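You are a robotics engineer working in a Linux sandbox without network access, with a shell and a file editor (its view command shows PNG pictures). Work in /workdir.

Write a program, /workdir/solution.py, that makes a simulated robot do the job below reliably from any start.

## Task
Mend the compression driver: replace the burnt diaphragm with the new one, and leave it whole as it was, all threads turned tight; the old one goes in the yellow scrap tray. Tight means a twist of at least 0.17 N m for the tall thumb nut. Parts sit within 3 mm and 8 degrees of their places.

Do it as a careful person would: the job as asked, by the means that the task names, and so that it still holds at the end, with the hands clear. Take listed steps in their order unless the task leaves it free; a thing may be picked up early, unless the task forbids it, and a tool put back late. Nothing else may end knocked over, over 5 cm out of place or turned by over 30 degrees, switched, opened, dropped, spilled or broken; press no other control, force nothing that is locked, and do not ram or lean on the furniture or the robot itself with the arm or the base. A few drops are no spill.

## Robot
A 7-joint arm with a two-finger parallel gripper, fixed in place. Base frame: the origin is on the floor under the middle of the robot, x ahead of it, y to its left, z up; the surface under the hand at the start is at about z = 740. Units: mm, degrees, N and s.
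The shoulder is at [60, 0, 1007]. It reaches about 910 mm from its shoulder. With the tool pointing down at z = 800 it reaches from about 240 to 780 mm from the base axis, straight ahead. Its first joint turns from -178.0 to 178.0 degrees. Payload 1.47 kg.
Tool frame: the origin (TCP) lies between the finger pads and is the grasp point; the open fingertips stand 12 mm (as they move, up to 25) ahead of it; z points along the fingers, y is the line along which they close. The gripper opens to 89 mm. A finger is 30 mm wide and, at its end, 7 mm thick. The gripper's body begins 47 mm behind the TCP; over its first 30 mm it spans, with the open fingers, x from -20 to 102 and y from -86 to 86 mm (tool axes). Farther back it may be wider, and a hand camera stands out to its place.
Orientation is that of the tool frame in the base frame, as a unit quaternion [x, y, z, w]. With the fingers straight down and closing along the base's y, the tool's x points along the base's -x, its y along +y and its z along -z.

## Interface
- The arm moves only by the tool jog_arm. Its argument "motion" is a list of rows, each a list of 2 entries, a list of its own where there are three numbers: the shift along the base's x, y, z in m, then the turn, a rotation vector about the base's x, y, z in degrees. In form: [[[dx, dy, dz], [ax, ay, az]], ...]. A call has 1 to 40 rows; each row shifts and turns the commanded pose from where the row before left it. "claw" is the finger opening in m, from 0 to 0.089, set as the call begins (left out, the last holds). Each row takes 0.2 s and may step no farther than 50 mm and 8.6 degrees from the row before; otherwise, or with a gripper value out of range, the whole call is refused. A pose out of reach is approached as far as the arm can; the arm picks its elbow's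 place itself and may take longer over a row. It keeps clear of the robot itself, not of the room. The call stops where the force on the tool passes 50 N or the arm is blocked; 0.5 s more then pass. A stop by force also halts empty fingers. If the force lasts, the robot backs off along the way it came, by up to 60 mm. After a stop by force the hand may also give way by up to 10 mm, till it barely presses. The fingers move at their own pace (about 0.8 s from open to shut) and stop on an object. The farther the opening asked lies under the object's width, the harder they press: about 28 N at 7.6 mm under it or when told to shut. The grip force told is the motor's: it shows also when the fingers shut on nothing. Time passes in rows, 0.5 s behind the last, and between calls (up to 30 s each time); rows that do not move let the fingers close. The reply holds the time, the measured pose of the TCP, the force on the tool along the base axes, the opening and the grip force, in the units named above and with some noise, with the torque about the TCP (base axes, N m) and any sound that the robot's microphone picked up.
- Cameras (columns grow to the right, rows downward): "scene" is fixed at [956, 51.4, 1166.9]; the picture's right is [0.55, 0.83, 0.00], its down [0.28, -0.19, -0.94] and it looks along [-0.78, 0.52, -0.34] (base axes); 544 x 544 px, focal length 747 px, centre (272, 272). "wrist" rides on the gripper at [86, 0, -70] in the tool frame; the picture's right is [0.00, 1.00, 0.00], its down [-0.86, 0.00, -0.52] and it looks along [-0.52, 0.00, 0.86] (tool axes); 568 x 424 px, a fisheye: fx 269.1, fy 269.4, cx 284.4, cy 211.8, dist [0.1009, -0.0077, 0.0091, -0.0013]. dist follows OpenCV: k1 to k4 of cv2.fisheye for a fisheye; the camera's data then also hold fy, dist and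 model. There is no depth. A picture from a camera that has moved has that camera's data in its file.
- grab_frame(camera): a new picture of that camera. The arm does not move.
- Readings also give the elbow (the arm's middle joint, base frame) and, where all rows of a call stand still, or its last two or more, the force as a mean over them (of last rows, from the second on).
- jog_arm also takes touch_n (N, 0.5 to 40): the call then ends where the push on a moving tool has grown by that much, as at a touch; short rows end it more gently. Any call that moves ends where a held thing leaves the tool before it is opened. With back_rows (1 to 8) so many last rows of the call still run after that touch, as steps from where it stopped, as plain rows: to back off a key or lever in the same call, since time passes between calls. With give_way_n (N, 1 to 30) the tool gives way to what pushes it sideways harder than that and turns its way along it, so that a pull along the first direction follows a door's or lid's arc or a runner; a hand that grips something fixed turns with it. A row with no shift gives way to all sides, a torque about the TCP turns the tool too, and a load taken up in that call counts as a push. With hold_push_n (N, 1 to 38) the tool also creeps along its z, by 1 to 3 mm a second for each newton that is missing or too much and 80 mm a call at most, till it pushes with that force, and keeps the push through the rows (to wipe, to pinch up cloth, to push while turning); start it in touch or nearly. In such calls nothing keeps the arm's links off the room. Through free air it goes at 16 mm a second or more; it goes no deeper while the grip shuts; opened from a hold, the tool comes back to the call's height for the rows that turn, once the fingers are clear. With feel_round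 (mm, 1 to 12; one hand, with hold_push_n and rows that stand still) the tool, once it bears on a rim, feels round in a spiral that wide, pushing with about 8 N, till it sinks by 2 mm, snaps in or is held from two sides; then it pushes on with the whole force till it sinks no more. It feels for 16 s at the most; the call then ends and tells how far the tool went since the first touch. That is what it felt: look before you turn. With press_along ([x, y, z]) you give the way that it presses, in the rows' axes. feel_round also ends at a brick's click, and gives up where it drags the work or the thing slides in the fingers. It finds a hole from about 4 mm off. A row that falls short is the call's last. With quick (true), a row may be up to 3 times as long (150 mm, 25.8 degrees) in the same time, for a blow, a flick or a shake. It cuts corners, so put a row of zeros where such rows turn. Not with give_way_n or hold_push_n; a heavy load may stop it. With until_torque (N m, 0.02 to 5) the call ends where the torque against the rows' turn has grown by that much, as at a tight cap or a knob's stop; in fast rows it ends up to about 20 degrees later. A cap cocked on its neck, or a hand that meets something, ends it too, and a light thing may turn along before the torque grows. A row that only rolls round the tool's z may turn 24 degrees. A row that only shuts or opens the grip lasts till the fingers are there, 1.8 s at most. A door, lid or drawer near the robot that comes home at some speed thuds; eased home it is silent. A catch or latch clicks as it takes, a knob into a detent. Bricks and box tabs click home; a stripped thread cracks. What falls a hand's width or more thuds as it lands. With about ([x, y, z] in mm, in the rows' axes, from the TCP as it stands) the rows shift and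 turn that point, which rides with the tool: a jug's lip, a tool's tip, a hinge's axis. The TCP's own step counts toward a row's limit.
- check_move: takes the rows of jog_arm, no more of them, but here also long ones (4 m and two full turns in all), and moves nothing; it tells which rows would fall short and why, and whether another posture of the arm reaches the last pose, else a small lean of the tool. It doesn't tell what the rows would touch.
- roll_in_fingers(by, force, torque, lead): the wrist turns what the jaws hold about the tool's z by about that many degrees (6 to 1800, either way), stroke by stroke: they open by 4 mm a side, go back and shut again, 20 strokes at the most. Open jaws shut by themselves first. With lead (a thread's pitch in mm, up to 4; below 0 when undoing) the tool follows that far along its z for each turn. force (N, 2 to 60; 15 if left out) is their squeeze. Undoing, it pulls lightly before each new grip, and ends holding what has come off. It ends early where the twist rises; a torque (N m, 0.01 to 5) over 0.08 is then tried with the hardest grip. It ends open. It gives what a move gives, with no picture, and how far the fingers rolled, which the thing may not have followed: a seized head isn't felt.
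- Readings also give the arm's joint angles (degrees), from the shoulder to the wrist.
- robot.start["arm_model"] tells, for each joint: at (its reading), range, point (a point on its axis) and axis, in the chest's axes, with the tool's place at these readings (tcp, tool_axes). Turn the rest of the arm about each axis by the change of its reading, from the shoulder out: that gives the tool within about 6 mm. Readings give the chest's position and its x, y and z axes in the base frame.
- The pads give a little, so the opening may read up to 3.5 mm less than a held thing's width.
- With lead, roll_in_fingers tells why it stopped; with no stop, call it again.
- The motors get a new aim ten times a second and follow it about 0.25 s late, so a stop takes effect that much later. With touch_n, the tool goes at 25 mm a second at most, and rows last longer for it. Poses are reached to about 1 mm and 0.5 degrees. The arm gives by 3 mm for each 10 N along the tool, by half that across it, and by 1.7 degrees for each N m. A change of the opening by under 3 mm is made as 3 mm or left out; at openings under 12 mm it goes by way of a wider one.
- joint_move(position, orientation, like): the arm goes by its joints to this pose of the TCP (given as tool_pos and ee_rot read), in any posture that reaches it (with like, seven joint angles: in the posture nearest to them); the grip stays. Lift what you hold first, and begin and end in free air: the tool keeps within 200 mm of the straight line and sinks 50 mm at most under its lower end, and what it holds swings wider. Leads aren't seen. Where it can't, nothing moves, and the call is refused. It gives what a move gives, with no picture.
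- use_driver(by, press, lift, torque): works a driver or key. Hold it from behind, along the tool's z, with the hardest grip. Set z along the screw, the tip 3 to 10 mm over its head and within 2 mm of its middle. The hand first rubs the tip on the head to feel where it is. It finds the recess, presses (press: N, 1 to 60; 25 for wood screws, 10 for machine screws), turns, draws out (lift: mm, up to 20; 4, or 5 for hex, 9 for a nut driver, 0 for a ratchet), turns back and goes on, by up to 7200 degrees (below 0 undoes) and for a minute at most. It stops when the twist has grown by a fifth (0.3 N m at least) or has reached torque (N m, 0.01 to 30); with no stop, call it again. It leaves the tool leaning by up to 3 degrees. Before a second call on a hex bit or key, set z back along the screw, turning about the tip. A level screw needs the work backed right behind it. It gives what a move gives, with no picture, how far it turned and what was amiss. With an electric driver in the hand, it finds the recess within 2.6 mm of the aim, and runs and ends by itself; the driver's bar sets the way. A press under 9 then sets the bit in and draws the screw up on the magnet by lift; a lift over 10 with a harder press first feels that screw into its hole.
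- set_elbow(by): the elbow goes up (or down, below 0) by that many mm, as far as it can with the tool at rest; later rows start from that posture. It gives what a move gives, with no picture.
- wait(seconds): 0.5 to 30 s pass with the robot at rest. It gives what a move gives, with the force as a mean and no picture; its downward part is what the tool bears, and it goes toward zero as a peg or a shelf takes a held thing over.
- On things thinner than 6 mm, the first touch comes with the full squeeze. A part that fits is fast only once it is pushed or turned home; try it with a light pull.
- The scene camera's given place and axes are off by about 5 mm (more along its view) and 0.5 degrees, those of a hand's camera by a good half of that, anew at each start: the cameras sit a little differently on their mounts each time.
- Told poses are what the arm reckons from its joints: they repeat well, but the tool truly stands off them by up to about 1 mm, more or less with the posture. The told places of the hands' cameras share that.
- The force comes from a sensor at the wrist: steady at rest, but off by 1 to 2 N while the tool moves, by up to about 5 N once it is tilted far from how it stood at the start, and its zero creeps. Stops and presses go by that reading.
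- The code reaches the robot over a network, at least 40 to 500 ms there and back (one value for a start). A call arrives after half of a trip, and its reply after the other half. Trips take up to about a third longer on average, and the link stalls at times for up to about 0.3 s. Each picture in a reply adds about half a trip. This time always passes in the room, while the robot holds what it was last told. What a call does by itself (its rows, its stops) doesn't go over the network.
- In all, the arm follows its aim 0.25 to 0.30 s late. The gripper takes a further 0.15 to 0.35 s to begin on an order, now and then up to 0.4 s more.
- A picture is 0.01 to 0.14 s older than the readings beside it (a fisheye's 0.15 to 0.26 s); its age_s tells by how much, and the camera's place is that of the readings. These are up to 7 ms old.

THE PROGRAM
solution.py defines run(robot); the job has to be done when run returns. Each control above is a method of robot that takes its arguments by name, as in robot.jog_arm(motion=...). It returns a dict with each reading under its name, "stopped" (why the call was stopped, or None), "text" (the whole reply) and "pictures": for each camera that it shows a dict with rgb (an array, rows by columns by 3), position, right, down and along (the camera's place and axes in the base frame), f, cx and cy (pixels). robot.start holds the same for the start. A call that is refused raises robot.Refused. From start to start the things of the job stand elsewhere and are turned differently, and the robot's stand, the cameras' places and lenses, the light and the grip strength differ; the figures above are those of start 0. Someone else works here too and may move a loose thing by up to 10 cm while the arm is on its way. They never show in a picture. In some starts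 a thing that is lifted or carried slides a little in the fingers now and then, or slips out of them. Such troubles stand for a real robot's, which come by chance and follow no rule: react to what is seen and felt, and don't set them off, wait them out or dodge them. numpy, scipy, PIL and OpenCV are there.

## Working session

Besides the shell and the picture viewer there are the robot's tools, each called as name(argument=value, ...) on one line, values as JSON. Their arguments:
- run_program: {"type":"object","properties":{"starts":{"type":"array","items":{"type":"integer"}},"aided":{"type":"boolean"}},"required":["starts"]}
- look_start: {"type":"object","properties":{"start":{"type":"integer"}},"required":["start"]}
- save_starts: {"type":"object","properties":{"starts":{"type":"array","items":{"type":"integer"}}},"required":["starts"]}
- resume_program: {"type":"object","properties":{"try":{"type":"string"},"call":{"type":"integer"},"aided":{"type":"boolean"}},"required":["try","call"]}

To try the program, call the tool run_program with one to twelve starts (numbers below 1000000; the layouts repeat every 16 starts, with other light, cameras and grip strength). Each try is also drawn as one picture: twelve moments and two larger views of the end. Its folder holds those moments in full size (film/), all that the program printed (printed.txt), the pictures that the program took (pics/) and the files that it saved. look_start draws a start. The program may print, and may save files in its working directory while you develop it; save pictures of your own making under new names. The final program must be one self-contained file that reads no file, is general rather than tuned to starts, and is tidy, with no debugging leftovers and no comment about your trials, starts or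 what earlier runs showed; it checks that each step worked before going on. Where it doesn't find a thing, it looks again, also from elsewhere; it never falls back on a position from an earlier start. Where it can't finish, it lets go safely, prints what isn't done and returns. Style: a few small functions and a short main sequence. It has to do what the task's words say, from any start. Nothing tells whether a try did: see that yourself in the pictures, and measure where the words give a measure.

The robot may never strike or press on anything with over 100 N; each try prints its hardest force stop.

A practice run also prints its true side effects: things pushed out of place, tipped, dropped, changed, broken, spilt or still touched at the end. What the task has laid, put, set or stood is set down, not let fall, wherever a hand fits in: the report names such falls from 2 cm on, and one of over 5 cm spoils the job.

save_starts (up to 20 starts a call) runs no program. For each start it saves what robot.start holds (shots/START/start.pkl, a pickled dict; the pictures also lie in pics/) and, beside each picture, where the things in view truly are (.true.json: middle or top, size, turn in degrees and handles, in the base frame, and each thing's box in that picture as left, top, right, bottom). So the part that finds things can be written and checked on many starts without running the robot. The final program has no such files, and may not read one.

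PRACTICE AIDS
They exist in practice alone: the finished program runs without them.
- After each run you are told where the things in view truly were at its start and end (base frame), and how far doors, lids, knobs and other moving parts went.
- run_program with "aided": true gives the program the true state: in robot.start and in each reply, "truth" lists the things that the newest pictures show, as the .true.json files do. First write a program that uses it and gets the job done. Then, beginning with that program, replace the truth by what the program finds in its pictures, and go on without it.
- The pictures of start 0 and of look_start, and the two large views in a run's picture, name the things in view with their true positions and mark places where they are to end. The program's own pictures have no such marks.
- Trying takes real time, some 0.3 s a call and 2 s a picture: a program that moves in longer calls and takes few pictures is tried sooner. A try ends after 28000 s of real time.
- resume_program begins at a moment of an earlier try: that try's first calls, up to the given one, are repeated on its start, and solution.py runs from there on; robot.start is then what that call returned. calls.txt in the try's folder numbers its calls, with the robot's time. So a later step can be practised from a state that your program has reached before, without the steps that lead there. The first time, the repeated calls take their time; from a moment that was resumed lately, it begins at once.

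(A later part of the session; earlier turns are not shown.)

```bash
cd /workdir && cat src/5_parts.py src/6_nuts.py
```

```text
# ---------------------------------------------------------------- finding loose parts

HEAD = 35.8 * UP                  # the middle of a nut's head
FALLEN_NUT = np.vstack([rim(41.9 * UP, 12.3, FAR), rim(41.6 * UP, 12.3, NEAR), rim(29.8 * UP, 12.3, NEAR),
                        rim(29.6 * UP, 12.3, BENEATH), rim(0 * UP, 6.3, NEAR), rim(0 * UP, 6.3, BENEATH),
                        flanks(31, 41, 12.3), flanks(2, 20, 6.3)])


def recognise(views, part, guess):
    """A part's exact pose from a close guess, and the share of its edges that fit."""
    pose, share = fit_part(views, part.outline, guess, [4, 4, 3, 6, 6, 0.01], reaches=(12, 8, 5, 3, 2))
    if part.marks is not None:
        pose = best_turn(views, part.marks, pose, np.arange(-part.period / 2, part.period / 2, 2))
        pose, share = fit_part(views, edges(part), pose, [4, 4, 3, 6, 6, 3], reaches=(3, 2, 2))
    if tilt(pose) < part.wobble:
        level = upright(pose, pose[2], pose[5])
        pose, share = fit_part(views, edges(part), level, [2, 2, 2, 0.01, 0.01, 2], reaches=(3, 2))
    return pose, share


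def lying(middle, way, lean=78, offset=HEAD):
    """The pose of a fallen part, leaning a given way, with a point of its axis at the middle."""
    pose = leaning(ORIGIN, lean, way, 0)
    return np.r_[middle - placed(pose, offset), pose[3:]]


def best_fit(fits):
    return max(fits, key=lambda fit: fit[1])


def recognise_fallen(views, p):
    """The same for a nut that lies on its side or stands on its head at a point."""
    views = [view.matte() for view in views]
    guesses = [(lying(p[:3] + 12 * UP, way), [5, 5, 5, 12, 12, 0.01]) for way in range(0, 360, 24)]
    guesses.append((lying(p[:3] + 6 * UP, 0, 179), [5, 5, 3, 0.01, 0.01, 0.01]))
    return best_fit(fit_part(views, FALLEN_NUT, guess, spread, reaches=(12, 8, 5, 3, 2)) for guess, spread in guesses)


def recognise_leaning(views, name, p, yaw):
    """The same for a diaphragm or the cover that leans on something, which its colour shows roughly first."""
    part, colour = PARTS[kind(name)], LOOKS[kind(name)][0]
    circles = polar(part.radius + np.array([[-7], [-3], [4], [9]]), np.arange(0, 360, 12), 8.5)

    def mismatch(x):
        points = placed(np.r_[x, 0], circles)
        return sum(view.read(view.maps[colour] * view.free, points).mean(1) for view in views) @ [-1, -1, 1, 1]

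    guesses = [leaning(p + part.radius * math.sin(math.radians(lean)) * UP, lean, way, 0)[:5]
               for lean, way in product((20, 55), range(0, 360, 60))]
    fits = sorted((descend(mismatch, guess, 12, 0.01) for guess in guesses), key=lambda fit: fit.fun)
    return best_fit(recognise(views, part, np.r_[fit.x[:3], steeper * fit.x[3:], yaw])
                    for fit, steeper in product(fits[:3], (1, 1.35)))


def centre(name, pose):
    return placed(pose, HEAD if kind(name) == "nut" else PARTS[kind(name)].top * UP)


def cylinder(pose, radius, height):
    return placed(pose, polar(radius, np.arange(0, 360, 15), [[0], [height]]).reshape(-1, 3))


def sightings(room, name, views, near):
    """Rough poses of a part on the bench near a point or on the driver, the likeliest first."""
    driver, lifts = room.places["driver"], np.array([-26, -14, 4] if name in NUTS else [0, 22])
    nuts = [cylinder(room.places[nut], 14, 44) for nut in NUTS if nut != name and nut in room.places]
    body = [cylinder(driver, 63, DRIVER_TOP)] * (name != "driver")
    found = spots(name, [view.without(nuts + body) for view in views], near, room.level + lifts, 200)
    if body and apart(driver, near) < 150:
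        levels = room.level + DRIVER_TOP + lifts + 8 * (name in NUTS)
        found += spots(name, [view.without(nuts) for view in views], driver, levels, 52)
    found.sort(key=lambda sighting: -sighting[0])
    return [pose for _, pose in found if room.depth[0] < pose[:3] @ room.inward < room.depth[1] - 15]


def examine(room, name, views, rough, yaw):
    """The best fit of a part at a rough pose, however it lies, and the share of its edges that fit."""
    p = at(rough, room.floor(rough, but=name))
    fit = recognise(views, PARTS[kind(name)], upright(p, p[2], yaw))
    if fit[1] < 0.65 and name != "driver":
        fit = best_fit([fit, recognise_fallen(views, p) if name in NUTS else recognise_leaning(views, name, p, yaw)])
    face = placed(fit[0], polar(8, np.arange(0, 360, 45), 9))
    if name == "new diaphragm" and np.mean([view.read(view.maps["red"], face) for view in views]) > 0.6:
        return lying(face.mean(0), heading(frame(fit[0])[:, 2]) + 180, min(180 - tilt(fit[0]), 179), 0 * UP), fit[1]
    return fit


def locate(room, name):
    """Finds a part exactly: where it was last known, else at each likely spot round about, also seen from high up."""
    part, last = PARTS[kind(name)], room.places[name]
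    plan = [(45, 25), (55, 45)] if name in NUTS else [(50, 30), (60, 55), (50, 30)]
    views = room.look_round(centre(name, last), *plan)
    pose, share = recognise(views, part, last) if tilt(last) < 45 else (last, 0)
    seen, here, tried = list(views), centre(name, last), []
    for attempt in range(12):
        LOG("locate", name, "last", last[:3], "fit", pose, share)
        if share > (0.62 if attempt == 0 else 0.45 if tilt(pose) < 45 else 0.4):
            room.places[name] = pose
            return pose
        if attempt % 4 == 2:
            seen += room.look_round(here if attempt > 2 else centre(name, last), (190, 60), (190, 60), (190, 60))
        rough = next((pose for pose in sightings(room, name, seen, last)
                      if sum(apart(pose, old) < 20 for old in tried) <= attempt // 6), None)
        if rough is None:
            continue
        if attempt or apart(rough, here) > 30:
            here = at(rough, room.floor(rough, but=name) + max(part.top, 1.4 * part.radius))
            views = room.look_round(here, (45, 30), (55, 55), (45, 30))
            seen += views
            rough = next((pose for pose in sightings(room, name, views, here) if apart(pose, here) < 25), rough)
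        tried.append(rough)
        pose, share = examine(room, name, views, rough, last[5])
    raise Trouble("did not find the " + kind(name))


# ---------------------------------------------------------------- moving loose parts

SLACK = 11.0                      # how much wider than a part the fingers open

# A place for a part: the turn after which it fits again, the height of the pins it goes over, how near is near enough.
Goal = namedtuple("Goal", "pose period pins within")


def roominess(room, name, tools):
    """How much room, up to 1, the hand has at each of these poses round a part; easy headings count a little more."""
    width = PARTS[kind(name)].width
    points = np.vstack([hand_points(width), hand_points(width + SLACK)])
    wrist = apart(np.array([placed(tool, 250 * UP) for tool in tools]), SHOULDER)
    twist = abs(tools[:, 5] - bearing(tools[0]))
    limits = [room.clearance(tools, points) / (2.5 * MARGIN), room.space(tools, points, 0.3, but=name) / 8,
              (wrist - 170) / 40, (715 - wrist) / 25, (165 - twist - tilt(tools[0]) / 2) / 15]
    return np.minimum(np.min(limits, 0), 1) - (twist + abs(tools[:, 5] - room.arm.aim[5])) / 3000


def grips(name, pose):
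    """The tool poses that hold a part from above."""
    position = placed(pose, PARTS[kind(name)].grip * UP)
    return np.array([np.r_[position, pose[3:5], yaw] for yaw in bearing(pose) + np.arange(-150, 151, 5.0)])


def placings(hold, goal):
    """The tool poses that put a part, held so, at its goal."""
    tools = np.array([carried(ORIGIN, hold, spun(goal.pose, angle)) for angle in range(0, 360, goal.period)])
    tools[:, 5] = bearing(goal.pose) + wrap(tools[:, 5] - bearing(goal.pose))
    return tools


def grab(room, name, tools, score):
    """Grips a part from the best tool pose that the hand gets to, and lifts it; tells whether it is held."""
    arm, part = room.arm, PARTS[kind(name)]
    for _ in range(3):
        tool, gap = tools[score.argmax()], part.width + (SLACK if score.max() > 0.2 else SLACK / 2)
        LOG("grab", name, tool, score.max())
        above = np.r_[placed(tool, 24 * UP), tool[3:]]
        if room.travel(above, grip=gap):
            arm.settle(above)
            if arm.go(tool + arm.aim - above, step=3, touch_n=4):
                break
            arm.go(above)
        score = score - (abs(wrap(tools[:, 5] - tool[5], 180)) < 25) - (score == score.max())
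    else:
        return False
    if not arm.grasp(part.width):
        arm.release(gap)
        arm.go(above)
        return False
    room.held, room.hold = name, carried(room.places.pop(name), arm.pose(), ORIGIN)
    arm.shift(20 * UP, step=3)
    return True


def take(room, name, goal):
    """Picks up a part so that the hand has room both here and at the goal; tells whether it is held."""
    pose = room.places[name]
    tools, later = grips(name, pose), grips(name, goal.pose)
    fits = abs(wrap(pose[5] + later[:, 5] - tools[:, 5, None] - goal.pose[5], goal.period)) < 2.6
    free, free_later = roominess(room, name, tools), np.where(fits, roominess(room, name, later), -9).max(1)
    return grab(room, name, tools, np.minimum(free, free_later) + 0.2 * (free + free_later))


def check_hold(room):
    """Sees how the held part lies in the fingers, where it may have slid."""
    part, view, tool = room.load(), room.look(), room.arm.pose()
    view, model = (view.matte(), FALLEN_NUT) if tilt(room.hold) > 20 and room.held in NUTS else (view, edges(part))
    pose, share = fit_part([view], model, carried(room.hold, ORIGIN, tool), [3, 0.5, 3, 1, 5, 3], facing=tool[5])
    LOG("hold", room.held, room.hold, "->", carried(pose, tool, ORIGIN), share)
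    if tilt(carried(pose, tool, ORIGIN)) < part.wobble:
        pose[3:5] = tool[3:5]
        pose, share = fit_part([view], model, pose, [2, 0.5, 2, 0.01, 0.01, 2], reaches=(3, 2), facing=tool[5])
        LOG("    square", carried(pose, tool, ORIGIN), share)
    if share > 0.4:
        room.hold = carried(pose, tool, ORIGIN)


def approach(room, pose, pins, doubt=2.7):
    """Brings the held part down at a pose until it bears; tells how far over that pose it stopped."""
    arm = room.arm
    if not room.travel(raised(carried(ORIGIN, room.hold, pose), pins + 14)):
        return math.inf
    check_hold(room)
    tool = carried(ORIGIN, room.hold, pose)
    if arm.go(raised(tool, pins + 4), step=4, touch_n=3):
        arm.settle(raised(tool, pins + 4))
        arm.touch_down(tool[2] - 6)
    if pins and arm.pos[2] > tool[2] + doubt:
        arm.feel_round()
    LOG("approach", room.held, arm.pos - tool[:3])
    return arm.pos[2] - tool[2]


def let_go(room):
    """Opens the fingers and lifts them clear of the part."""
    arm, part = room.arm, room.load()
    room.places[room.held] = carried(room.hold, ORIGIN, arm.pose())
    arm.release(part.width + SLACK)
    arm.go(np.r_[placed(arm.aim, 26 * UP), arm.aim[3:]], step=10)


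def set_down(room, goal):
    """Sets the held part down at its goal, turned so that the hand has most room; tells whether it got there."""
    tools = placings(room.hold, goal)
    pose = carried(room.hold, ORIGIN, tools[roominess(room, room.held, tools).argmax()])
    for _ in range(2):
        if approach(room, pose, goal.pins) < np.clip(goal.within / 2, 3.5, 12):
            let_go(room)
            return True
        room.arm.shift((goal.pins + 5) * UP, step=3)
    return False


def has_arrived(pose, goal):
    return (apart(pose, goal.pose) < goal.within and abs(pose[2] - goal.pose[2]) < np.clip(goal.within / 2, 2.5, 15)
            and tilt(pose) < max(4, goal.within) and abs(wrap(pose[5] - goal.pose[5], goal.period)) < 5)


def move(room, name, find_goal, lift=take, put=set_down):
    """Brings a part to its goal and sees that it is there; picks it up again if it slips or sits badly."""
    goal = find_goal(room, name)
    for _ in range(12):
        pose = locate(room, name)
        if has_arrived(pose, goal):
            return
        try:
            if tilt(pose) > 30 and name != "cover":
                stand_up(room, name)
            elif lift(room, name, goal):
                for _ in range(3):
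                    if put(room, goal):
                        break
                    goal = find_goal(room, name)
            if room.load() and not set_down(room, free_place(room, name)):
                break
        except Slipped:
            print("the", kind(name), "slipped from the fingers")
            fallen = carried(room.hold, ORIGIN, room.arm.pose())
            room.places[name] = upright(fallen, room.floor(fallen) + PARTS[kind(name)].radius, fallen[5])
            room.arm.shift(40 * UP)
    raise Trouble("could not bring the " + kind(name) + " to its place")


# ---------------------------------------------------------------- where the parts go

def free_place(room, name, near=None):
    """A bare patch of the bench near a point, or else near the driver."""
    near = room.places["driver"] if near is None else near
    posts, radius, best = room.posts(but=name)[1:], PARTS[kind(name)].radius, None
    for attempt in range(5):
        ground, wood, _ = mosaic(room.overview, "wood", near, room.level, 420, 6)
        bare = 6 * cv2.distanceTransform(cv2.medianBlur((wood > 0.5).astype(np.uint8), 3), cv2.DIST_L2, 5).ravel()
        ground = ground.reshape(-1, 3)
        if best is not None and bare[best] > radius + 8 - 3 * attempt:
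            return Goal(upright(ground[best], room.level, 0), 5, 0, 30)
        space = np.minimum(bare, (apart(ground[:, None], posts) - posts[:, 3]).min(1))
        score = np.minimum(space, radius + 50) - 5 * np.maximum(radius + 5 - space, 0) - apart(ground, near) / 15
        score -= np.maximum(abs(apart(ground, SHOULDER) - 470) - 150, 0)
        tools = ((k, upright(ground[k], room.level + 45, bearing(ground[k]) + 90)) for k in np.argsort(-score))
        best = next(k for k, tool in tools if room.clearance([tool], hand_points(60)) > 20)
        LOG("free", ground[best], space[best])
        room.overview += room.look_round(ground[best], (100, 60))
    raise Trouble("found no bare place on the bench")


def tray_floor(room, name):
    """The middle of the scrap tray, as it stands now."""
    for _ in range(4):
        tray = room.places["tray"]
        seen = spot("tray", room.look_round(tray[:3], (130, 70), (130, 70)), tray, room.level, 170)
        LOG("tray", seen)
        if seen is not None and apart(seen, tray) < 30:
            room.places["tray"] = seen
            return Goal(upright(seen, room.level + TRAY_FLOOR, 0), 5, 0, 45)
        if seen is None:
            seen = spot("tray", overlook(room, bearing(tray)), tray, room.level, 250)
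        room.places["tray"] = tray if seen is None else seen
    raise Trouble("did not find the scrap tray")


def diaphragm_seat(room, name):
    """The place between the two locating pins of the open driver."""
    driver = locate(room, "driver")
    room.places["driver"] = driver = upright(driver, room.level, driver[5])
    views = room.look_round(driver[:3] + DRIVER_TOP * UP, (50, 35), (50, 45))
    seat = raised(best_turn(views, LOCATING_PINS, driver, [0, 90]), DRIVER_TOP)
    LOG("seat", seat)
    return Goal(seat, 180, 6, 2.2)


def cover_seat(room, name):
    """The cover's place on the studs, turned as it was at first."""
    return Goal(raised(room.places["driver"], DRIVER_TOP), 360, 17, 2.5)


# ---------------------------------------------------------------- thumb nuts

PITCH, THREAD = 0.8, 5.0          # the thread's pitch and length
SNUG, TIGHT, ENOUGH = 0.12, 0.24, 0.2             # twists in N m: seated, aimed at, and still safely tight


def sweep(room, nut):
    """The widest span of headings over which the hand can turn a nut."""
    yaws = bearing(nut) + np.arange(-144, 145, 4.0)
    clear = room.clearance([upright(nut, nut[2] + NUT.grip, yaw) for yaw in yaws], hand_points(NUT.width + SLACK))
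    for margin, steps in ((2 * MARGIN, 40), (1.4 * MARGIN, 25), (MARGIN, 15), (MARGIN / 2, 10)):
        ends = np.flatnonzero(np.diff(np.r_[0, clear > margin, 0])).reshape(-1, 2)
        if len(ends) and np.ptp(ends, axis=1).max() > steps:
            first, last = ends[np.ptp(ends, axis=1).argmax()]
            return yaws[first], yaws[last - 1]
    raise Trouble("the hand has no room to turn a nut")


def straddle(room, axis, yaw):
    """Lowers the open fingers round the head of a nut on the driver; tells whether they got there."""
    tool = upright(axis, axis[2], yaw)
    if room.travel(raised(tool, 20), grip=NUT.width + SLACK) and room.arm.go(tool, step=4, touch_n=6):
        return True
    room.arm.go(raised(tool, 20))
    return False


def swing(arm, axis, yaw):
    """Opens the fingers and brings them round a nut's axis to a heading."""
    arm.width = None
    arm.go(upright(axis, axis[2], arm.aim[5]), upright(axis, axis[2], yaw), grip=NUT.width + SLACK - 2)


def stroke(room, axis, start, end, **options):
    """Turns a nut from one heading to another; tells how far, and where its axis is felt to be."""
    arm, seated = room.arm, room.level + FLANGE_TOP + NUT.grip
    swing(arm, axis, start)
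    arm.go(upright(axis, axis[2], end), grip=NUT.width - SQUEEZE, rest=2, **options)
    if arm.gap < NUT.width - 4:
        raise Trouble("the fingers missed a nut")
    turned = arm.aim[5] - start
    height = np.clip(axis[2] + PITCH * turned / 360, seated, seated + THREAD)
    return abs(turned), at(axis[:2] + np.clip(0.15 * arm.force[:2], -0.8, 0.8), height)


def is_on_thread(arm):
    """Pulls lightly at the held nut."""
    start = arm.pos[2]
    for _ in range(6):
        arm.shift(2.5 * UP, rest=2)
        if arm.pos[2] > start + 2 or arm.force[2] < -4:
            break
    return arm.pos[2] < start + 2


def unscrew(room, name, goal):
    """Takes a nut, turning it off its stud if it is on one; tells whether it is held."""
    arm, nut = room.arm, room.places[name]
    if apart(nut, placed(room.places["driver"], STUDS)).min() > 4:
        return take(room, name, goal)
    out = np.clip(nut[2] - room.level - FLANGE_TOP - 1, 0, THREAD)
    (low, high), axis, total = sweep(room, nut), at(nut, room.level + FLANGE_TOP + out + NUT.grip), 360 * out / PITCH
    if not straddle(room, axis, (low + high) / 2):
        return False
    while total < 2 * 360 * THREAD / PITCH:
        turned, axis = stroke(room, axis, low, high)
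        total += turned
        if total > 0.8 * 360 * THREAD / PITCH and not is_on_thread(arm):
            LOG("off", name, total, "axis", axis, "seen", nut, "stud", placed(room.places["driver"], STUDS)[NUTS.index(name)])
            arm.width, room.held, room.hold = NUT.width, name, np.r_[-NUT.grip * UP, 0, 0, 0]
            del room.places[name]
            arm.shift(14 * UP, step=3)
            return True
    raise Trouble("a nut did not come off")


def start_thread(room, stud, yaw):
    """Sets the held nut on a stud and turns it under a light push; tells whether the thread took."""
    arm = room.arm
    over = approach(room, upright(stud, stud[2] + THREAD, yaw + room.hold[5]), 4, doubt=2.0)
    if over == math.inf:
        return False
    nut = raised(carried(room.hold, ORIGIN, arm.aim), -3)
    arm.go(*[carried(ORIGIN, room.hold, spun(nut, -angle)) for angle in (0, 30, 60)], rest=2)
    LOG("start", over, arm.pos, arm.force)
    if is_on_thread(arm):
        return True
    arm.shift(10 * UP, step=3)
    return False


def screw_on(room, goal):
    """Starts the held nut on its stud and runs it down until it is snug; tells whether the thread took."""
    arm, (low, high) = room.arm, sweep(room, goal.pose)
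    if not any(start_thread(room, goal.pose, high) for _ in range(2)):
        return False
    room.places[room.held], axis, total, stops = goal.pose, at(goal.pose, goal.pose[2] + THREAD + NUT.grip), 0, 0
    while total < 1.5 * 360 * THREAD / PITCH and stops < 3:
        turned, axis = stroke(room, axis, high, low, until_torque=SNUG)
        total, stops = total + turned, stops + 1 if arm.stopped else 0
        if stops and total > 0.85 * 360 * THREAD / PITCH:
            break
    LOG("on", room.held, total, stops, "axis", axis, "goal", goal.pose)
    arm.release(NUT.width + SLACK)
    arm.shift(26 * UP, step=10)
    return True


def twist_on(arm, axis, start, end):
    """Turns a nut in small steps until it takes the full twist; tells the most that it bore at two of them."""
    swing(arm, axis, start)
    zero, twists = np.mean([arm.rest() for _ in range(3)]), [0, 0]
    arm.go(grip=0, rest=2)
    for yaw in np.arange(start - 4, end, -4.0):
        arm.go(upright(axis, axis[2], yaw))
        twists = sorted(twists + [arm.twist - zero])
        if twists[-2] >= TIGHT:
            break
    LOG("tight nut 0", zero, np.array(twists))
    return twists[-2]


def tighten(room, name):
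    """Turns a snug nut on until it is tight."""
    arm, nut = room.arm, room.places[name]
    (low, high), axis = sweep(room, nut), at(nut, room.level + FLANGE_TOP + NUT.grip)
    if not straddle(room, axis, high):
        raise Trouble("the fingers did not get round a nut")
    for _ in range(8):
        twist = twist_on(arm, axis, high, max(low, high - 110))
        if twist >= ENOUGH:
            break
    arm.release(NUT.width + SLACK)
    arm.shift(26 * UP, step=10)
    if twist < ENOUGH:
        raise Trouble("a nut did not get tight")
    print(f"{name} is tight at {twist:.2f} N m")


def parking_pin(room, name):
    """The pin of the plate on which a nut waits; a place on the bench if the hand has no room there."""
    pin = upright(placed(room.places["plate"], PINS[NUTS.index(name)]), room.level + PLATE_TOP, 0)
    return Goal(pin, 5, 12, 6) if roominess(room, name, grips(name, pin)).max() > 0.3 else free_place(room, name, pin)


def own_stud(room, name):
    """The place on the cover that a nut came from."""
    stud = placed(room.places["driver"], STUDS[NUTS.index(name)])
    return Goal(upright(stud, room.level + FLANGE_TOP, 0), 5, 4, 3)
```

```bash
cd /workdir && cat src/7_fallen.py src/9_main.py; cat dev/build.sh dev/final.sh dev/ed.py
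```

```text
# ---------------------------------------------------------------- a fallen nut or diaphragm

MOST_LEAN = 52.0                  # how far the hand can lean either way just over the bench


def side_grips(room, name, pose, leans, rolls=(0,)):
    """The tool poses that hold a fallen part across its round side.

    The hand leans the way that the part does, and is rolled round it.
    """
    pivot, tools = placed(pose, HEAD if name in NUTS else 4.5 * UP), []
    pivot[2] = max(pivot[2], room.floor(pivot, but=name) + 12)
    ways = range(0, 360, 30) if tilt(pose) > 160 else [heading(frame(pose)[:, 2])]
    for way, lean, roll in product(ways, leans, rolls):
        slant = spin(way)[:2, :2] @ [roll, lean]
        position = placed(np.r_[pivot, slant, way], np.array([-6 * np.sign(lean), 0, 20]))
        tools += [np.r_[position, slant, bearing(pivot) + wrap(yaw - bearing(pivot))] for yaw in (way, way + 180)]
    return np.array(tools)


def resting_places(room, name, place):
    """The held part's poses at a place, the roomiest first.

    They are upright if the hand can lean that far, else tipped so that the part lies better.
    """
    slant, way = tilt(room.hold), heading(frame(room.hold)[:, 2])
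    lean = slant if slant < MOST_LEAN else 0 if slant > 150 else np.clip(slant - 100 * (name in NUTS), 0, MOST_LEAN)
    goals = []
    for yaw in range(0, 360, 20):
        tool = leaning(ORIGIN, -lean, way + yaw, yaw)
        tool[:3] = place[:3] - at(placed(tool, room.hold[:3]), placed(tool, room.body(room.arm.gap))[:, 2].min() - 2)
        goals.append(Goal(carried(room.hold, ORIGIN, tool), 360, 0, 30))

    def room_now_and_next(goal):
        regrips = side_grips(room, name, goal.pose, [40]) if lean < slant else grips(name, goal.pose)
        return min(roominess(room, name, placings(room.hold, goal)).max(), roominess(room, name, regrips).max())

    return sorted(goals, key=room_now_and_next, reverse=True)


def stand_up(room, name):
    """Turns a fallen part toward upright on a bare place; tells whether that worked.

    The hand leans one way to grip it and the other way to set it down. Where room is short, the part is only moved.
    """
    pose = room.places[name]
    place, half = free_place(room, name, pose).pose, min(tilt(pose) / 2, 62 if name not in NUTS else MOST_LEAN)
    for leans, rolls, least in (([half, half - 8, min(half + 8, 62)], [0], 0.3), ([0, 20, -20], [0, 12, -12], -1)):
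        tools = side_grips(room, name, pose, leans, rolls)
        score = roominess(room, name, tools) - abs(np.hypot(tools[:, 3], tools[:, 4]) - leans[0]) / 100
        LOG("stand_up", pose, score.max())
        if score.max() > least and grab(room, name, tools, score):
            return any(set_down(room, goal) for goal in resting_places(room, name, place)[:12:2])
    return False


# ---------------------------------------------------------------- the job

def withdraw(room):
    """Sets down whatever the hand still holds and lifts the hand clear."""
    arm = room.arm
    if arm.width:
        with suppress(Exception):
            set_down(room, free_place(room, room.held))
    if arm.width:
        arm.width = None
        arm.touch_down(room.level + 15)
    arm.release(max(arm.gap + SLACK, 40))
    arm.go(upright(arm.aim, max(arm.aim[2], room.level + 220), arm.aim[5]), step=20)


def run(robot):
    room = Room(Arm(robot))
    near_first, crosswise = [NUTS[k] for k in (0, 1, 3, 2)], [NUTS[k] for k in (0, 2, 1, 3)]
    steps = [("find the things", survey), ("find the driver", calibrate), ("find the plate", find_plate),
             *[("take off " + nut, move, nut, parking_pin, unscrew) for nut in near_first],
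             ("take off the cover", move, "cover", free_place),
             ("scrap the burnt diaphragm", move, "burnt diaphragm", tray_floor),
             ("see that it lies in the tray", move, "burnt diaphragm", tray_floor),
             ("put in the new diaphragm", move, "new diaphragm", diaphragm_seat),
             ("put the cover back", move, "cover", cover_seat),
             *[("screw on " + nut, move, nut, own_stud, unscrew, screw_on) for nut in near_first[::-1]],
             *[("tighten " + nut, tighten, nut) for nut in crosswise]]
    for done, (_, step, *arguments) in enumerate(steps):
        try:
            LOG("=====", _, room.arm.reply["time_s"], save(room, "room%02d.pkl" % done) or "")
            step(room, *arguments)
        except Exception as trouble:
            LOG(traceback.format_exc())
            print(f"stopped: {trouble}; not done:", ", ".join(step[0] for step in steps[done:]))
            break
    else:
        print("the driver is mended")
    withdraw(room)
#!/bin/bash
# usage: build.sh main.py  -> dev build
cd /workdir; cat src/[1-8]*.py ${1:-src/9_main.py} dev/wrap.py > solution.py; python3 -m py_compile solution.py && wc -l solution.py
#!/bin/bash
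# tidy build: no LOG lines, no wrapper
cd /workdir; cat src/[1-9]*.py | grep -v -E '^\s*LOG\(' > ${1:-solution.py}; python3 -m py_compile ${1:-solution.py} && wc -l ${1:-solution.py}; grep -n -E 'LOG|save\(|traceback' ${1:-solution.py}
def sub(p, a, b):
    s=open(p).read(); assert s.count(a)==1, (p, a, s.count(a)); open(p,'w').write(s.replace(a,b))
def between(p, a, b, new):
    s=open(p).read(); i=s.index(a); j=s.index(b,i) if b else len(s); open(p,'w').write(s[:i]+new+s[j:])
H,V,A,R,P,N,F,M=['/workdir/src/'+n for n in ('1_head.py','2_view.py','3_arm.py','4_room.py','5_parts.py','6_nuts.py','7_fallen.py','9_main.py')]
```

```bash
cd /workdir && cat dev/lib.py dev/wrap.py dev/drift.py dev/sum.py dev/lg.sh; python3 dev/drift.py runs/030_* runs/031_*; ls runs/030_start135 | head -20; cat dev/e17.py
```

```text
import sys,glob,time,pickle
sys.path.insert(0,'/workdir/dev')
for f in sorted(glob.glob('/workdir/src/*.py')): exec(open(f).read())
from truths import *
np.set_printoptions(precision=2,suppress=True,linewidth=220)
def LOG(*a): print('##',*a)
def pk(f,mount=np.zeros(6),wood=None):
    r,st=pickle.load(open(f,'rb')); v=View(r['pictures']['wrist'],np.array(st['tool_pos']),Rotation.from_quat(st['ee_rot']).as_matrix(),st['finger_gap'],mount)
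    if wood is not None: v.paint(wood)
    return v
def crop(v,model,pose,sc=3,half=100,dots=True,gamma=.75):
    eye=(v.origin-pose[:3])@frame(pose); m=model[np.sum(model[:,3:6]*(eye-model[:,:3]),1)*model[:,6]>=0]
    uv=v.project(placed(pose,m[:,:3])); c=(uv.min(0)+uv.max(0))/2
    M=np.array([[sc,0,sc*(half-c[0])],[0,sc,sc*(half-c[1])]]); im=cv2.warpAffine((255*(v.rgb/255)**gamma).astype(np.uint8),M,(int(2*half*sc),int(2*half*sc)),flags=cv2.INTER_CUBIC)
    if dots:
        for q in uv@M[:,:2].T+M[:,2]: cv2.circle(im,(int(q[0]*16),int(q[1]*16)),10,(0,255,0),-1,shift=4)
    return im
def sheet_of(ims,cols,out='/workdir/pics/a.png'):
    ims=list(ims)
    while len(ims)%cols: ims.append(0*ims[0])
    cv2.imwrite(out,np.vstack([np.hstack(ims[i:i+cols]) for i in range(0,len(ims),cols)])[...,::-1])
def fit_dims(sets,make,dims,spread,reaches=(5,3,2,2),dspread=2.):
    """sets: list of (views,pose); make(dims)->model with a fixed number of rows"""
    names=list(dims); n=len(names); x0=np.r_[[dims[k] for k in names],np.concatenate([p for _,p in sets])]; sp=np.r_[[dspread]*n,np.tile(spread,len(sets))]; x=x0.copy()
    for reach in reaches:
        mod=make(dict(zip(names,x))); M=[]
        for i,(V,_) in enumerate(sets):
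            for v in V:
                P,N,T,W=match_edges(v,mod,x[n+6*i:][:6],reach); idx=np.linalg.norm(P[:,None]-mod[None,:,:3],axis=2).argmin(1); M.append((i,v,idx,N,T,W))
        w=np.concatenate([m[5] for m in M])
        def miss(x):
            mod=make(dict(zip(names,x)))
            return np.concatenate([np.sum((v.project(placed(x[n+6*i:][:6],mod[idx,:3]))-T)*N,1) for i,v,idx,N,T,W in M])
        def cost(x):
            m=miss(x); return np.r_[np.sqrt(w)*m/(1+(m*5/reach)**2)**.4,(x-x0)/sp]
        x=least_squares(cost,x,method='lm',x_scale=np.minimum(sp,1),max_nfev=12*len(x)).x
    d=dict(zip(names,np.round(x[:n],2).tolist())); print(d,'mad %.2f'%np.median(abs(miss(x))))
    return d,x[n:].reshape(-1,6)
def rimn(middle,radius,half=0,n=32):
    o=polar(1,np.linspace(0,360,n,endpoint=False)); return np.c_[middle+radius*o,o,np.full(n,half)]

# ---- development wrapper
import pickle, time, traceback
np.set_printoptions(precision=2, suppress=True, linewidth=220)
_log = open("log.txt", "w")
def LOG(*a):
    print("##", *[np.round(x, 2) if isinstance(x, (float, np.ndarray)) else x for x in a], file=_log, flush=True)
class Spy:
    def __init__(self, robot):
        self.robot, self.start, self.Refused, self.n, self.last = robot, robot.start, robot.Refused, 0, robot.start
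    def __getattr__(self, name):
        def call(**kw):
            r = getattr(self.robot, name)(**kw); self.n += 1
            if name == "grab_frame":
                pickle.dump((r, {k: v for k, v in self.last.items() if k != "pictures"}), open("v%03d.pkl" % self.n, "wb"))
                print(self.n, "picture", [(t["name"][:7], t["centre"], t.get("yaw"), t.get("tilt")) for t in r.get("truth", []) if "centre" in t and t["name"][:4] in ("comp","new ","driv","tall","burn")] or "", file=_log, flush=True)
            elif name == "check_move":
                if "fall short" in r["text"]: print(self.n, "check", len(kw["motion"]), r["text"][:200].replace("\n", " "), file=_log, flush=True)
            elif "tool_pos" in r:
                self.last = r
                R = Rotation.from_quat(r["ee_rot"]).as_matrix()
                m = np.array(kw["motion"]).sum(0) if "motion" in kw else np.zeros((2, 3))
                extra = [l for l in r["text"].split("\n") if l.split(":")[0] not in ("time_s","tool_pos","ee_rot","ft_force","mean force","moment","finger_gap","finger_force","joint angles","stops so far","elbow","chest position","chest axes") and not l.startswith(("joints allow","stopped"))]
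                print(self.n, r["time_s"], name[:4], np.round(m[0]*1000,1).tolist(), round(m[1][2]), {k: v for k, v in kw.items() if k != "motion"} or "", "->", r["tool_pos"], "%.1f" % heading(R[:, 0]), "F", r.get("mean force", r["ft_force"]), "M", r["moment"], "g", r["finger_gap"], r["finger_force"], "j", r["joint angles"][2], r["joint angles"][6], (r["stopped"] or "")[:70], extra or "", file=_log, flush=True)
            return r
        return call
_run = run
def run(robot):
    try:
        _run(Spy(robot))
    except Exception:
        traceback.print_exc(file=_log); _log.flush(); print('CRASHED', traceback.format_exc()[-250:])
def save(room, name="room.pkl"):
    pickle.dump({k: v for k, v in vars(room).items() if k not in ("arm",)} | {"overview": [(v.picture, v.tool_pos, v.tool_axes, 89) for v in room.overview] if name in ("room.pkl", "room03.pkl") else []}, open(name, "wb"))
def restore(robot, path):
    room = Room(Arm(robot)); d = pickle.load(open("/workdir/runs/" + path, "rb"))
    if isinstance(d, tuple): d = dict(zip(("mount", "level", "places", "leaflet", "wall", "wood"), d))
    if not d["overview"] and path[-10:-6] == "room": d["overview"] = pickle.load(open("/workdir/runs/" + path[:-6] + "03.pkl", "rb"))["overview"]
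    vars(room).update(d); room.overview = [View(*a, room.mount) for a in room.overview]
    for v in room.overview: room.prepare(v)
    if room.depth is None: find_edges(room)
    if room.arm.reply["finger_force"] > 10 and room.arm.gap > 5: room.arm.width = room.arm.gap
    return room
import re,sys,numpy as np
for d in sys.argv[1:]:
    try: L=open(d+'/log.txt').read().split('\n')
    except OSError: continue
    off,on,drv=[],[],[]; ph=''; F={'take':[0],'scre':[0],'tigh':[0]}; pull=[0]
    for l in L:
        if l.startswith('## ====='): ph=l[9:13]
        if l.startswith('## locate'):
            a,b=[np.array(list(map(float,x.split()))) for x in re.findall(r'\[([^]]*)\]',l)]
            if 'driver' in l: drv.append(np.hypot(*(b-np.r_[a,0,0,0])[:2]))
            if 'nut' in l and abs(a[2]-798)<1.5 and float(l.split()[-1])>.6: (off if ph=='take' else on).append(np.hypot(*(b[:2]-a[:2])))
        m=re.search(r"'claw': 0.0128\}.* F \[([^]]*)\]",l)
        if m and ph in F: F[ph].append(np.hypot(*list(map(float,m[1].split(',')))[:2]))
        m=re.search(r"\[0.0, 0.0, [12].5\] 0 .* F \[([^]]*)\]",l)
        if m: f=list(map(float,m[1].split(','))); pull.append(f[2])
    print(d[5:],'off',np.round(off,1),'drv',np.round(drv,1),'on',np.round(on,1),'F',[(round(np.mean(F[k]),1).item(),round(float(max(F[k])),1)) for k in ('take','scre')],'pull',min(pull))
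import sys,re,glob
for d in sorted(glob.glob('/workdir/runs/%s_*'%sys.argv[1])):
    try: L=open(d+'/log.txt').read()
    except OSError: continue
    tw=[]
    for m in re.finditer(r'## tight nut \d \S+ \[([^]]*)\]',L): tw.append(sorted(map(float,m[1].split()))[-2])
    on=re.findall(r'## on nut \d (\S+) (\d)',L); off=re.findall(r'## off nut \d (\S+)',L)
    ring=re.findall(r'## locate new diaphragm last .*fit \[([^]]*)\] (\S+)',L); seat=re.findall(r'## seat \[([^]]*)\]',L)
    rs=''
    if ring and seat:
        a=list(map(float,ring[-1][0].split())); b=list(map(float,seat[-1].split())); rs='ring %.1f %.1f %.1f %.1f'%(a[0]-b[0],a[1]-b[1],a[2]-b[2],(a[5]-b[5]+90)%180-90)
    sh=[float(x) for x in re.findall(r'## locate .*\] (\S+)\n',L)]
    print(d.split('start')[1],'tw',tw,'on',[int(float(a)) for a,_ in on],rs,'feel',L.count("feel_round"),'low',sum(s<.62 for s in sh),'chk',L.count(' check '),'jm',L.count(' join '),'grabs',L.count('## grab'),'starts',L.count('## start'),'snd',len(re.findall('thud|crack',L)))
#!/bin/bash
# short log: only notes, stops, grips
grep -E "^##|stopped|Error|Trouble|line |sound|went" /workdir/runs/$1/log.txt | sed -E "s/ jog_ / /; s/stopped in row/ST/; s/: the force on the tool changed by.*//; s/ j [-0-9.]+ [-0-9.]+//; s/  +/ /g" | cut -c1-${2:-210}
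030_start135 off [0.3 0.1 0.2 0.4] drv [0.5] on [0.3 0.3 0.2 0.1] F [(1.2, 6.6), (1.3, 4.3)] pull -10.09
030_start136 off [0.2 0.1 0.5 0.4] drv [0.3] on [0.5 0.7 0.3 0.5] F [(1.3, 4.4), (1.4, 3.8)] pull -7.16
030_start137 off [0.3 0.2 0.6 0.4] drv [0.2] on [0.6 0.4 0.1 0.4] F [(1.5, 5.3), (1.3, 3.6)] pull -11.43
030_start138 off [0.1 0.2 0.1 0. ] drv [0.] on [0.5 0.9 1.6 1.2] F [(1.0, 6.5), (1.3, 4.1)] pull -11.0
030_start139 off [0.1 0.6 0.4 0.5] drv [0.3] on [0.4 1.9 0.6 1.6] F [(1.3, 4.5), (1.6, 6.5)] pull -9.73
030_start140 off [0.1 0.1 0.1 0.1] drv [0.1] on [0.2 0.3 0.4 0.4] F [(1.4, 4.6), (1.6, 6.3)] pull -10.64
030_start141 off [0.3 0.1 0.1 0.2] drv [0.5] on [0.1 0.2 0.1 0.1] F [(1.3, 4.7), (0.8, 2.3)] pull -8.47
030_start142 off [0.2 0.1 0.5] drv [0.4] on [0.8 0.1 0.1] F [(1.1, 3.7), (1.5, 4.3)] pull -12.47
030_start143 off [0.2 0.4 0.3] drv [0.4] on [0.1 0.3 0.1 0.2] F [(1.8, 5.5), (1.0, 2.9)] pull -9.83
030_start150 off [1.6 3.6 1.8] drv [2.2] on [0.4 0.4 0.5 1.9] F [(1.0, 4.0), (1.3, 3.9)] pull -10.43
calls.txt
film
film.png
log.txt
pics
printed.txt
room00.pkl
room01.pkl
room02.pkl
room03.pkl
room04.pkl
room05.pkl
room06.pkl
room07.pkl
room08.pkl
room09.pkl
room10.pkl
room11.pkl
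room12.pkl
room13.pkl

def run(robot):
    room=Room(Arm(robot)); arm=room.arm
    survey(room); calibrate(room); find_plate(room); save(room,"room03.pkl")
    rng=np.random.default_rng(int(abs(arm.pos[0]*100))); pending=[]; go=arm.go; count=[10]
    def dropping(*P,**kw):
        if not(pending and arm.width and len(P)>5): return go(*P,**kw)
        share=pending.pop(); k=min(int(share*len(P)),len(P)-1); P=list(P); w=arm.width
        go(*P[:k+1]); arm.width=None; LOG("DROP",room.held,share,arm.pos)
        Q=arm.steps(P[k:k+4])+[P[min(k+3,len(P)-1)]]
        arm.note(robot.jog_arm(motion=rows(Q),claw=(w+12)/1000)); arm.aim=Q[-1].copy()
        raise Slipped
    arm.go=dropping
    def step(name,goal,share=None,*a):
        LOG("===== step",count[0],name,goal.__name__,arm.reply["time_s"]); save(room,"room%02d.pkl"%count[0]); count[0]+=1
        if share is not None: pending.append(share)
        move(room,name,goal,*a); pending.clear()
    try:
        for name in ("nut 1","nut 2"): step(name,parking_pin,None,unscrew)
        for name in ("nut 4","nut 3"): step(name,parking_pin,rng.uniform(0,.9),unscrew)
        step("cover",free_place,rng.uniform(0,.8))
        step("burnt diaphragm",tray_floor,rng.uniform(0.1,.9))
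        step("new diaphragm",diaphragm_seat,rng.uniform(.3,1))
        step("new diaphragm",free_place,rng.uniform(0,.8))
        step("new diaphragm",diaphragm_seat,rng.uniform(.3,1))
        step("cover",cover_seat,rng.uniform(.3,1))
        step("nut 3",own_stud,rng.uniform(.3,1),unscrew,screw_on)
        step("nut 4",own_stud,rng.uniform(0,1),unscrew,screw_on); print("all ok")
    except Trouble as t: print(count[0]-1,t)
```

```bash
cd /workdir && grep -n -E "=====|## on|## start|## approach|## locate nut" runs/030_start137/log.txt | cut -c1-220 | tail -48; nproc
```

```text
181:## locate nut 4 last [304.41 515.75 798.3 ] fit [303.92 515.42 798.35  -0.    -0.     0.  ] 0.82
216:## approach nut 4 [-0.37  0.23  0.72]
227:## locate nut 4 last [-52.29 459.58 749.22] fit [-51.82 458.75 748.26  -0.    -0.   105.21] 0.81
228:## ===== take off nut 3 508.0
235:## locate nut 3 last [361.47 482.63 798.3 ] fit [361.23 482.95 798.14  -0.     0.    -0.  ] 0.81
270:## approach nut 3 [-0.19  0.23  0.3 ]
281:## locate nut 3 last [  3.12 459.49 748.8 ] fit [  3.07 458.38 748.11  -0.     0.   100.56] 0.8
282:## ===== take off the cover 647.4
316:## approach cover [0.41 0.7  0.37]
329:## ===== scrap the burnt diaphragm 720.9
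367:## approach burnt diaphragm [-0.09  1.15  0.7 ]
380:## ===== see that it lies in the tray 803.1
398:## ===== put in the new diaphragm 831.5
444:## approach new diaphragm [-0.2  -0.27  0.6 ]
457:## ===== put the cover back 922.9
487:## approach cover [0.2  0.05 0.97]
501:## ===== screw on nut 3 993.8
508:## locate nut 3 last [  3.07 458.38 748.11] fit [  3.14 458.55 748.52   0.     0.   100.56] 0.79
525:## locate nut 3 last [172.69 469.47 752.8 ] fit [169.52 469.38 754.61  -0.    -0.   150.6 ] 0.03
535:## locate nut 3 last [172.69 469.47 752.8 ] fit [130.17 466.6  740.34   0.     0.   150.6 ] 0.76
554:## approach nut 3 [-0.12  0.09  0.12]
556:## start 0.12 [361.7 482.9 857.7] [-3.67 -3.25  6.47]
576:## on nut 3 2114.77 1 axis [360.97 483.4  853.6 ] goal [361.52 482.62 798.3    0.     0.     0.  ]
586:## locate nut 3 last [361.52 482.62 798.3 ] fit [361.18 483.07 798.59  -0.    -0.    -0.  ] 0.8
587:## ===== screw on nut 4 1189.3
595:## locate nut 4 last [-51.82 458.75 748.26] fit [-51.57 458.76 748.62   0.     0.   105.21] 0.83
614:## locate nut 4 last [127.23 487.49 752.8 ] fit [128.4  488.22 751.69  -0.     0.   158.08] 0.02
624:## locate nut 4 last [127.23 487.49 752.8 ] fit [ 83.79 480.27 740.33  -0.     0.   158.08] 0.77
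644:## approach nut 4 [ 0.02 -0.28  0.06]
646:## start 0.06 [304.5 515.6 857.4] [-2.61 -4.53  6.14]
666:## on nut 4 2128.48 1 axis [304.67 516.06 853.57] goal [304.35 515.54 798.3    0.     0.     0.  ]
675:## locate nut 4 last [304.35 515.54 798.3 ] fit [304.69 515.77 798.53   0.     0.    -0.  ] 0.85
676:## ===== screw on nut 2 1389.4
683:## locate nut 2 last [  3.14 403.42 748.36] fit [  3.22 403.71 748.4   -0.    -0.   100.14] 0.79
701:## approach nut 2 [-0.13  0.19  0.5 ]
703:## start 0.5 [329.2 425.5 856.7] [-2.04 -1.25  5.63]
723:## on nut 2 2117.51 1 axis [329.06 426.   853.59] goal [328.6  425.45 798.3    0.     0.     0.  ]
733:## locate nut 2 last [328.6  425.45 798.3 ] fit [328.62 425.37 798.64  -0.     0.    -0.  ] 0.85
734:## ===== screw on nut 1 1538.4
741:## locate nut 1 last [-51.4  404.21 748.5 ] fit [-51.39 404.43 748.04  -0.    -0.   110.11] 0.81
758:## approach nut 1 [-0.29 -0.15  0.4 ]
760:## start 0.4 [270.8 458.9 858.3] [-1.09 -2.51  6.2 ]
779:## on nut 1 2122.49 1 axis [271.63 458.59 853.58] goal [271.43 458.37 798.3    0.     0.     0.  ]
788:## locate nut 1 last [271.43 458.37 798.3 ] fit [271.67 458.03 798.35  -0.    -0.     0.  ] 0.78
789:## ===== tighten nut 1 1681.0
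808:## ===== tighten nut 3 1710.2
832:## ===== tighten nut 2 1736.6
848:## ===== tighten nut 4 1756.4
2
```

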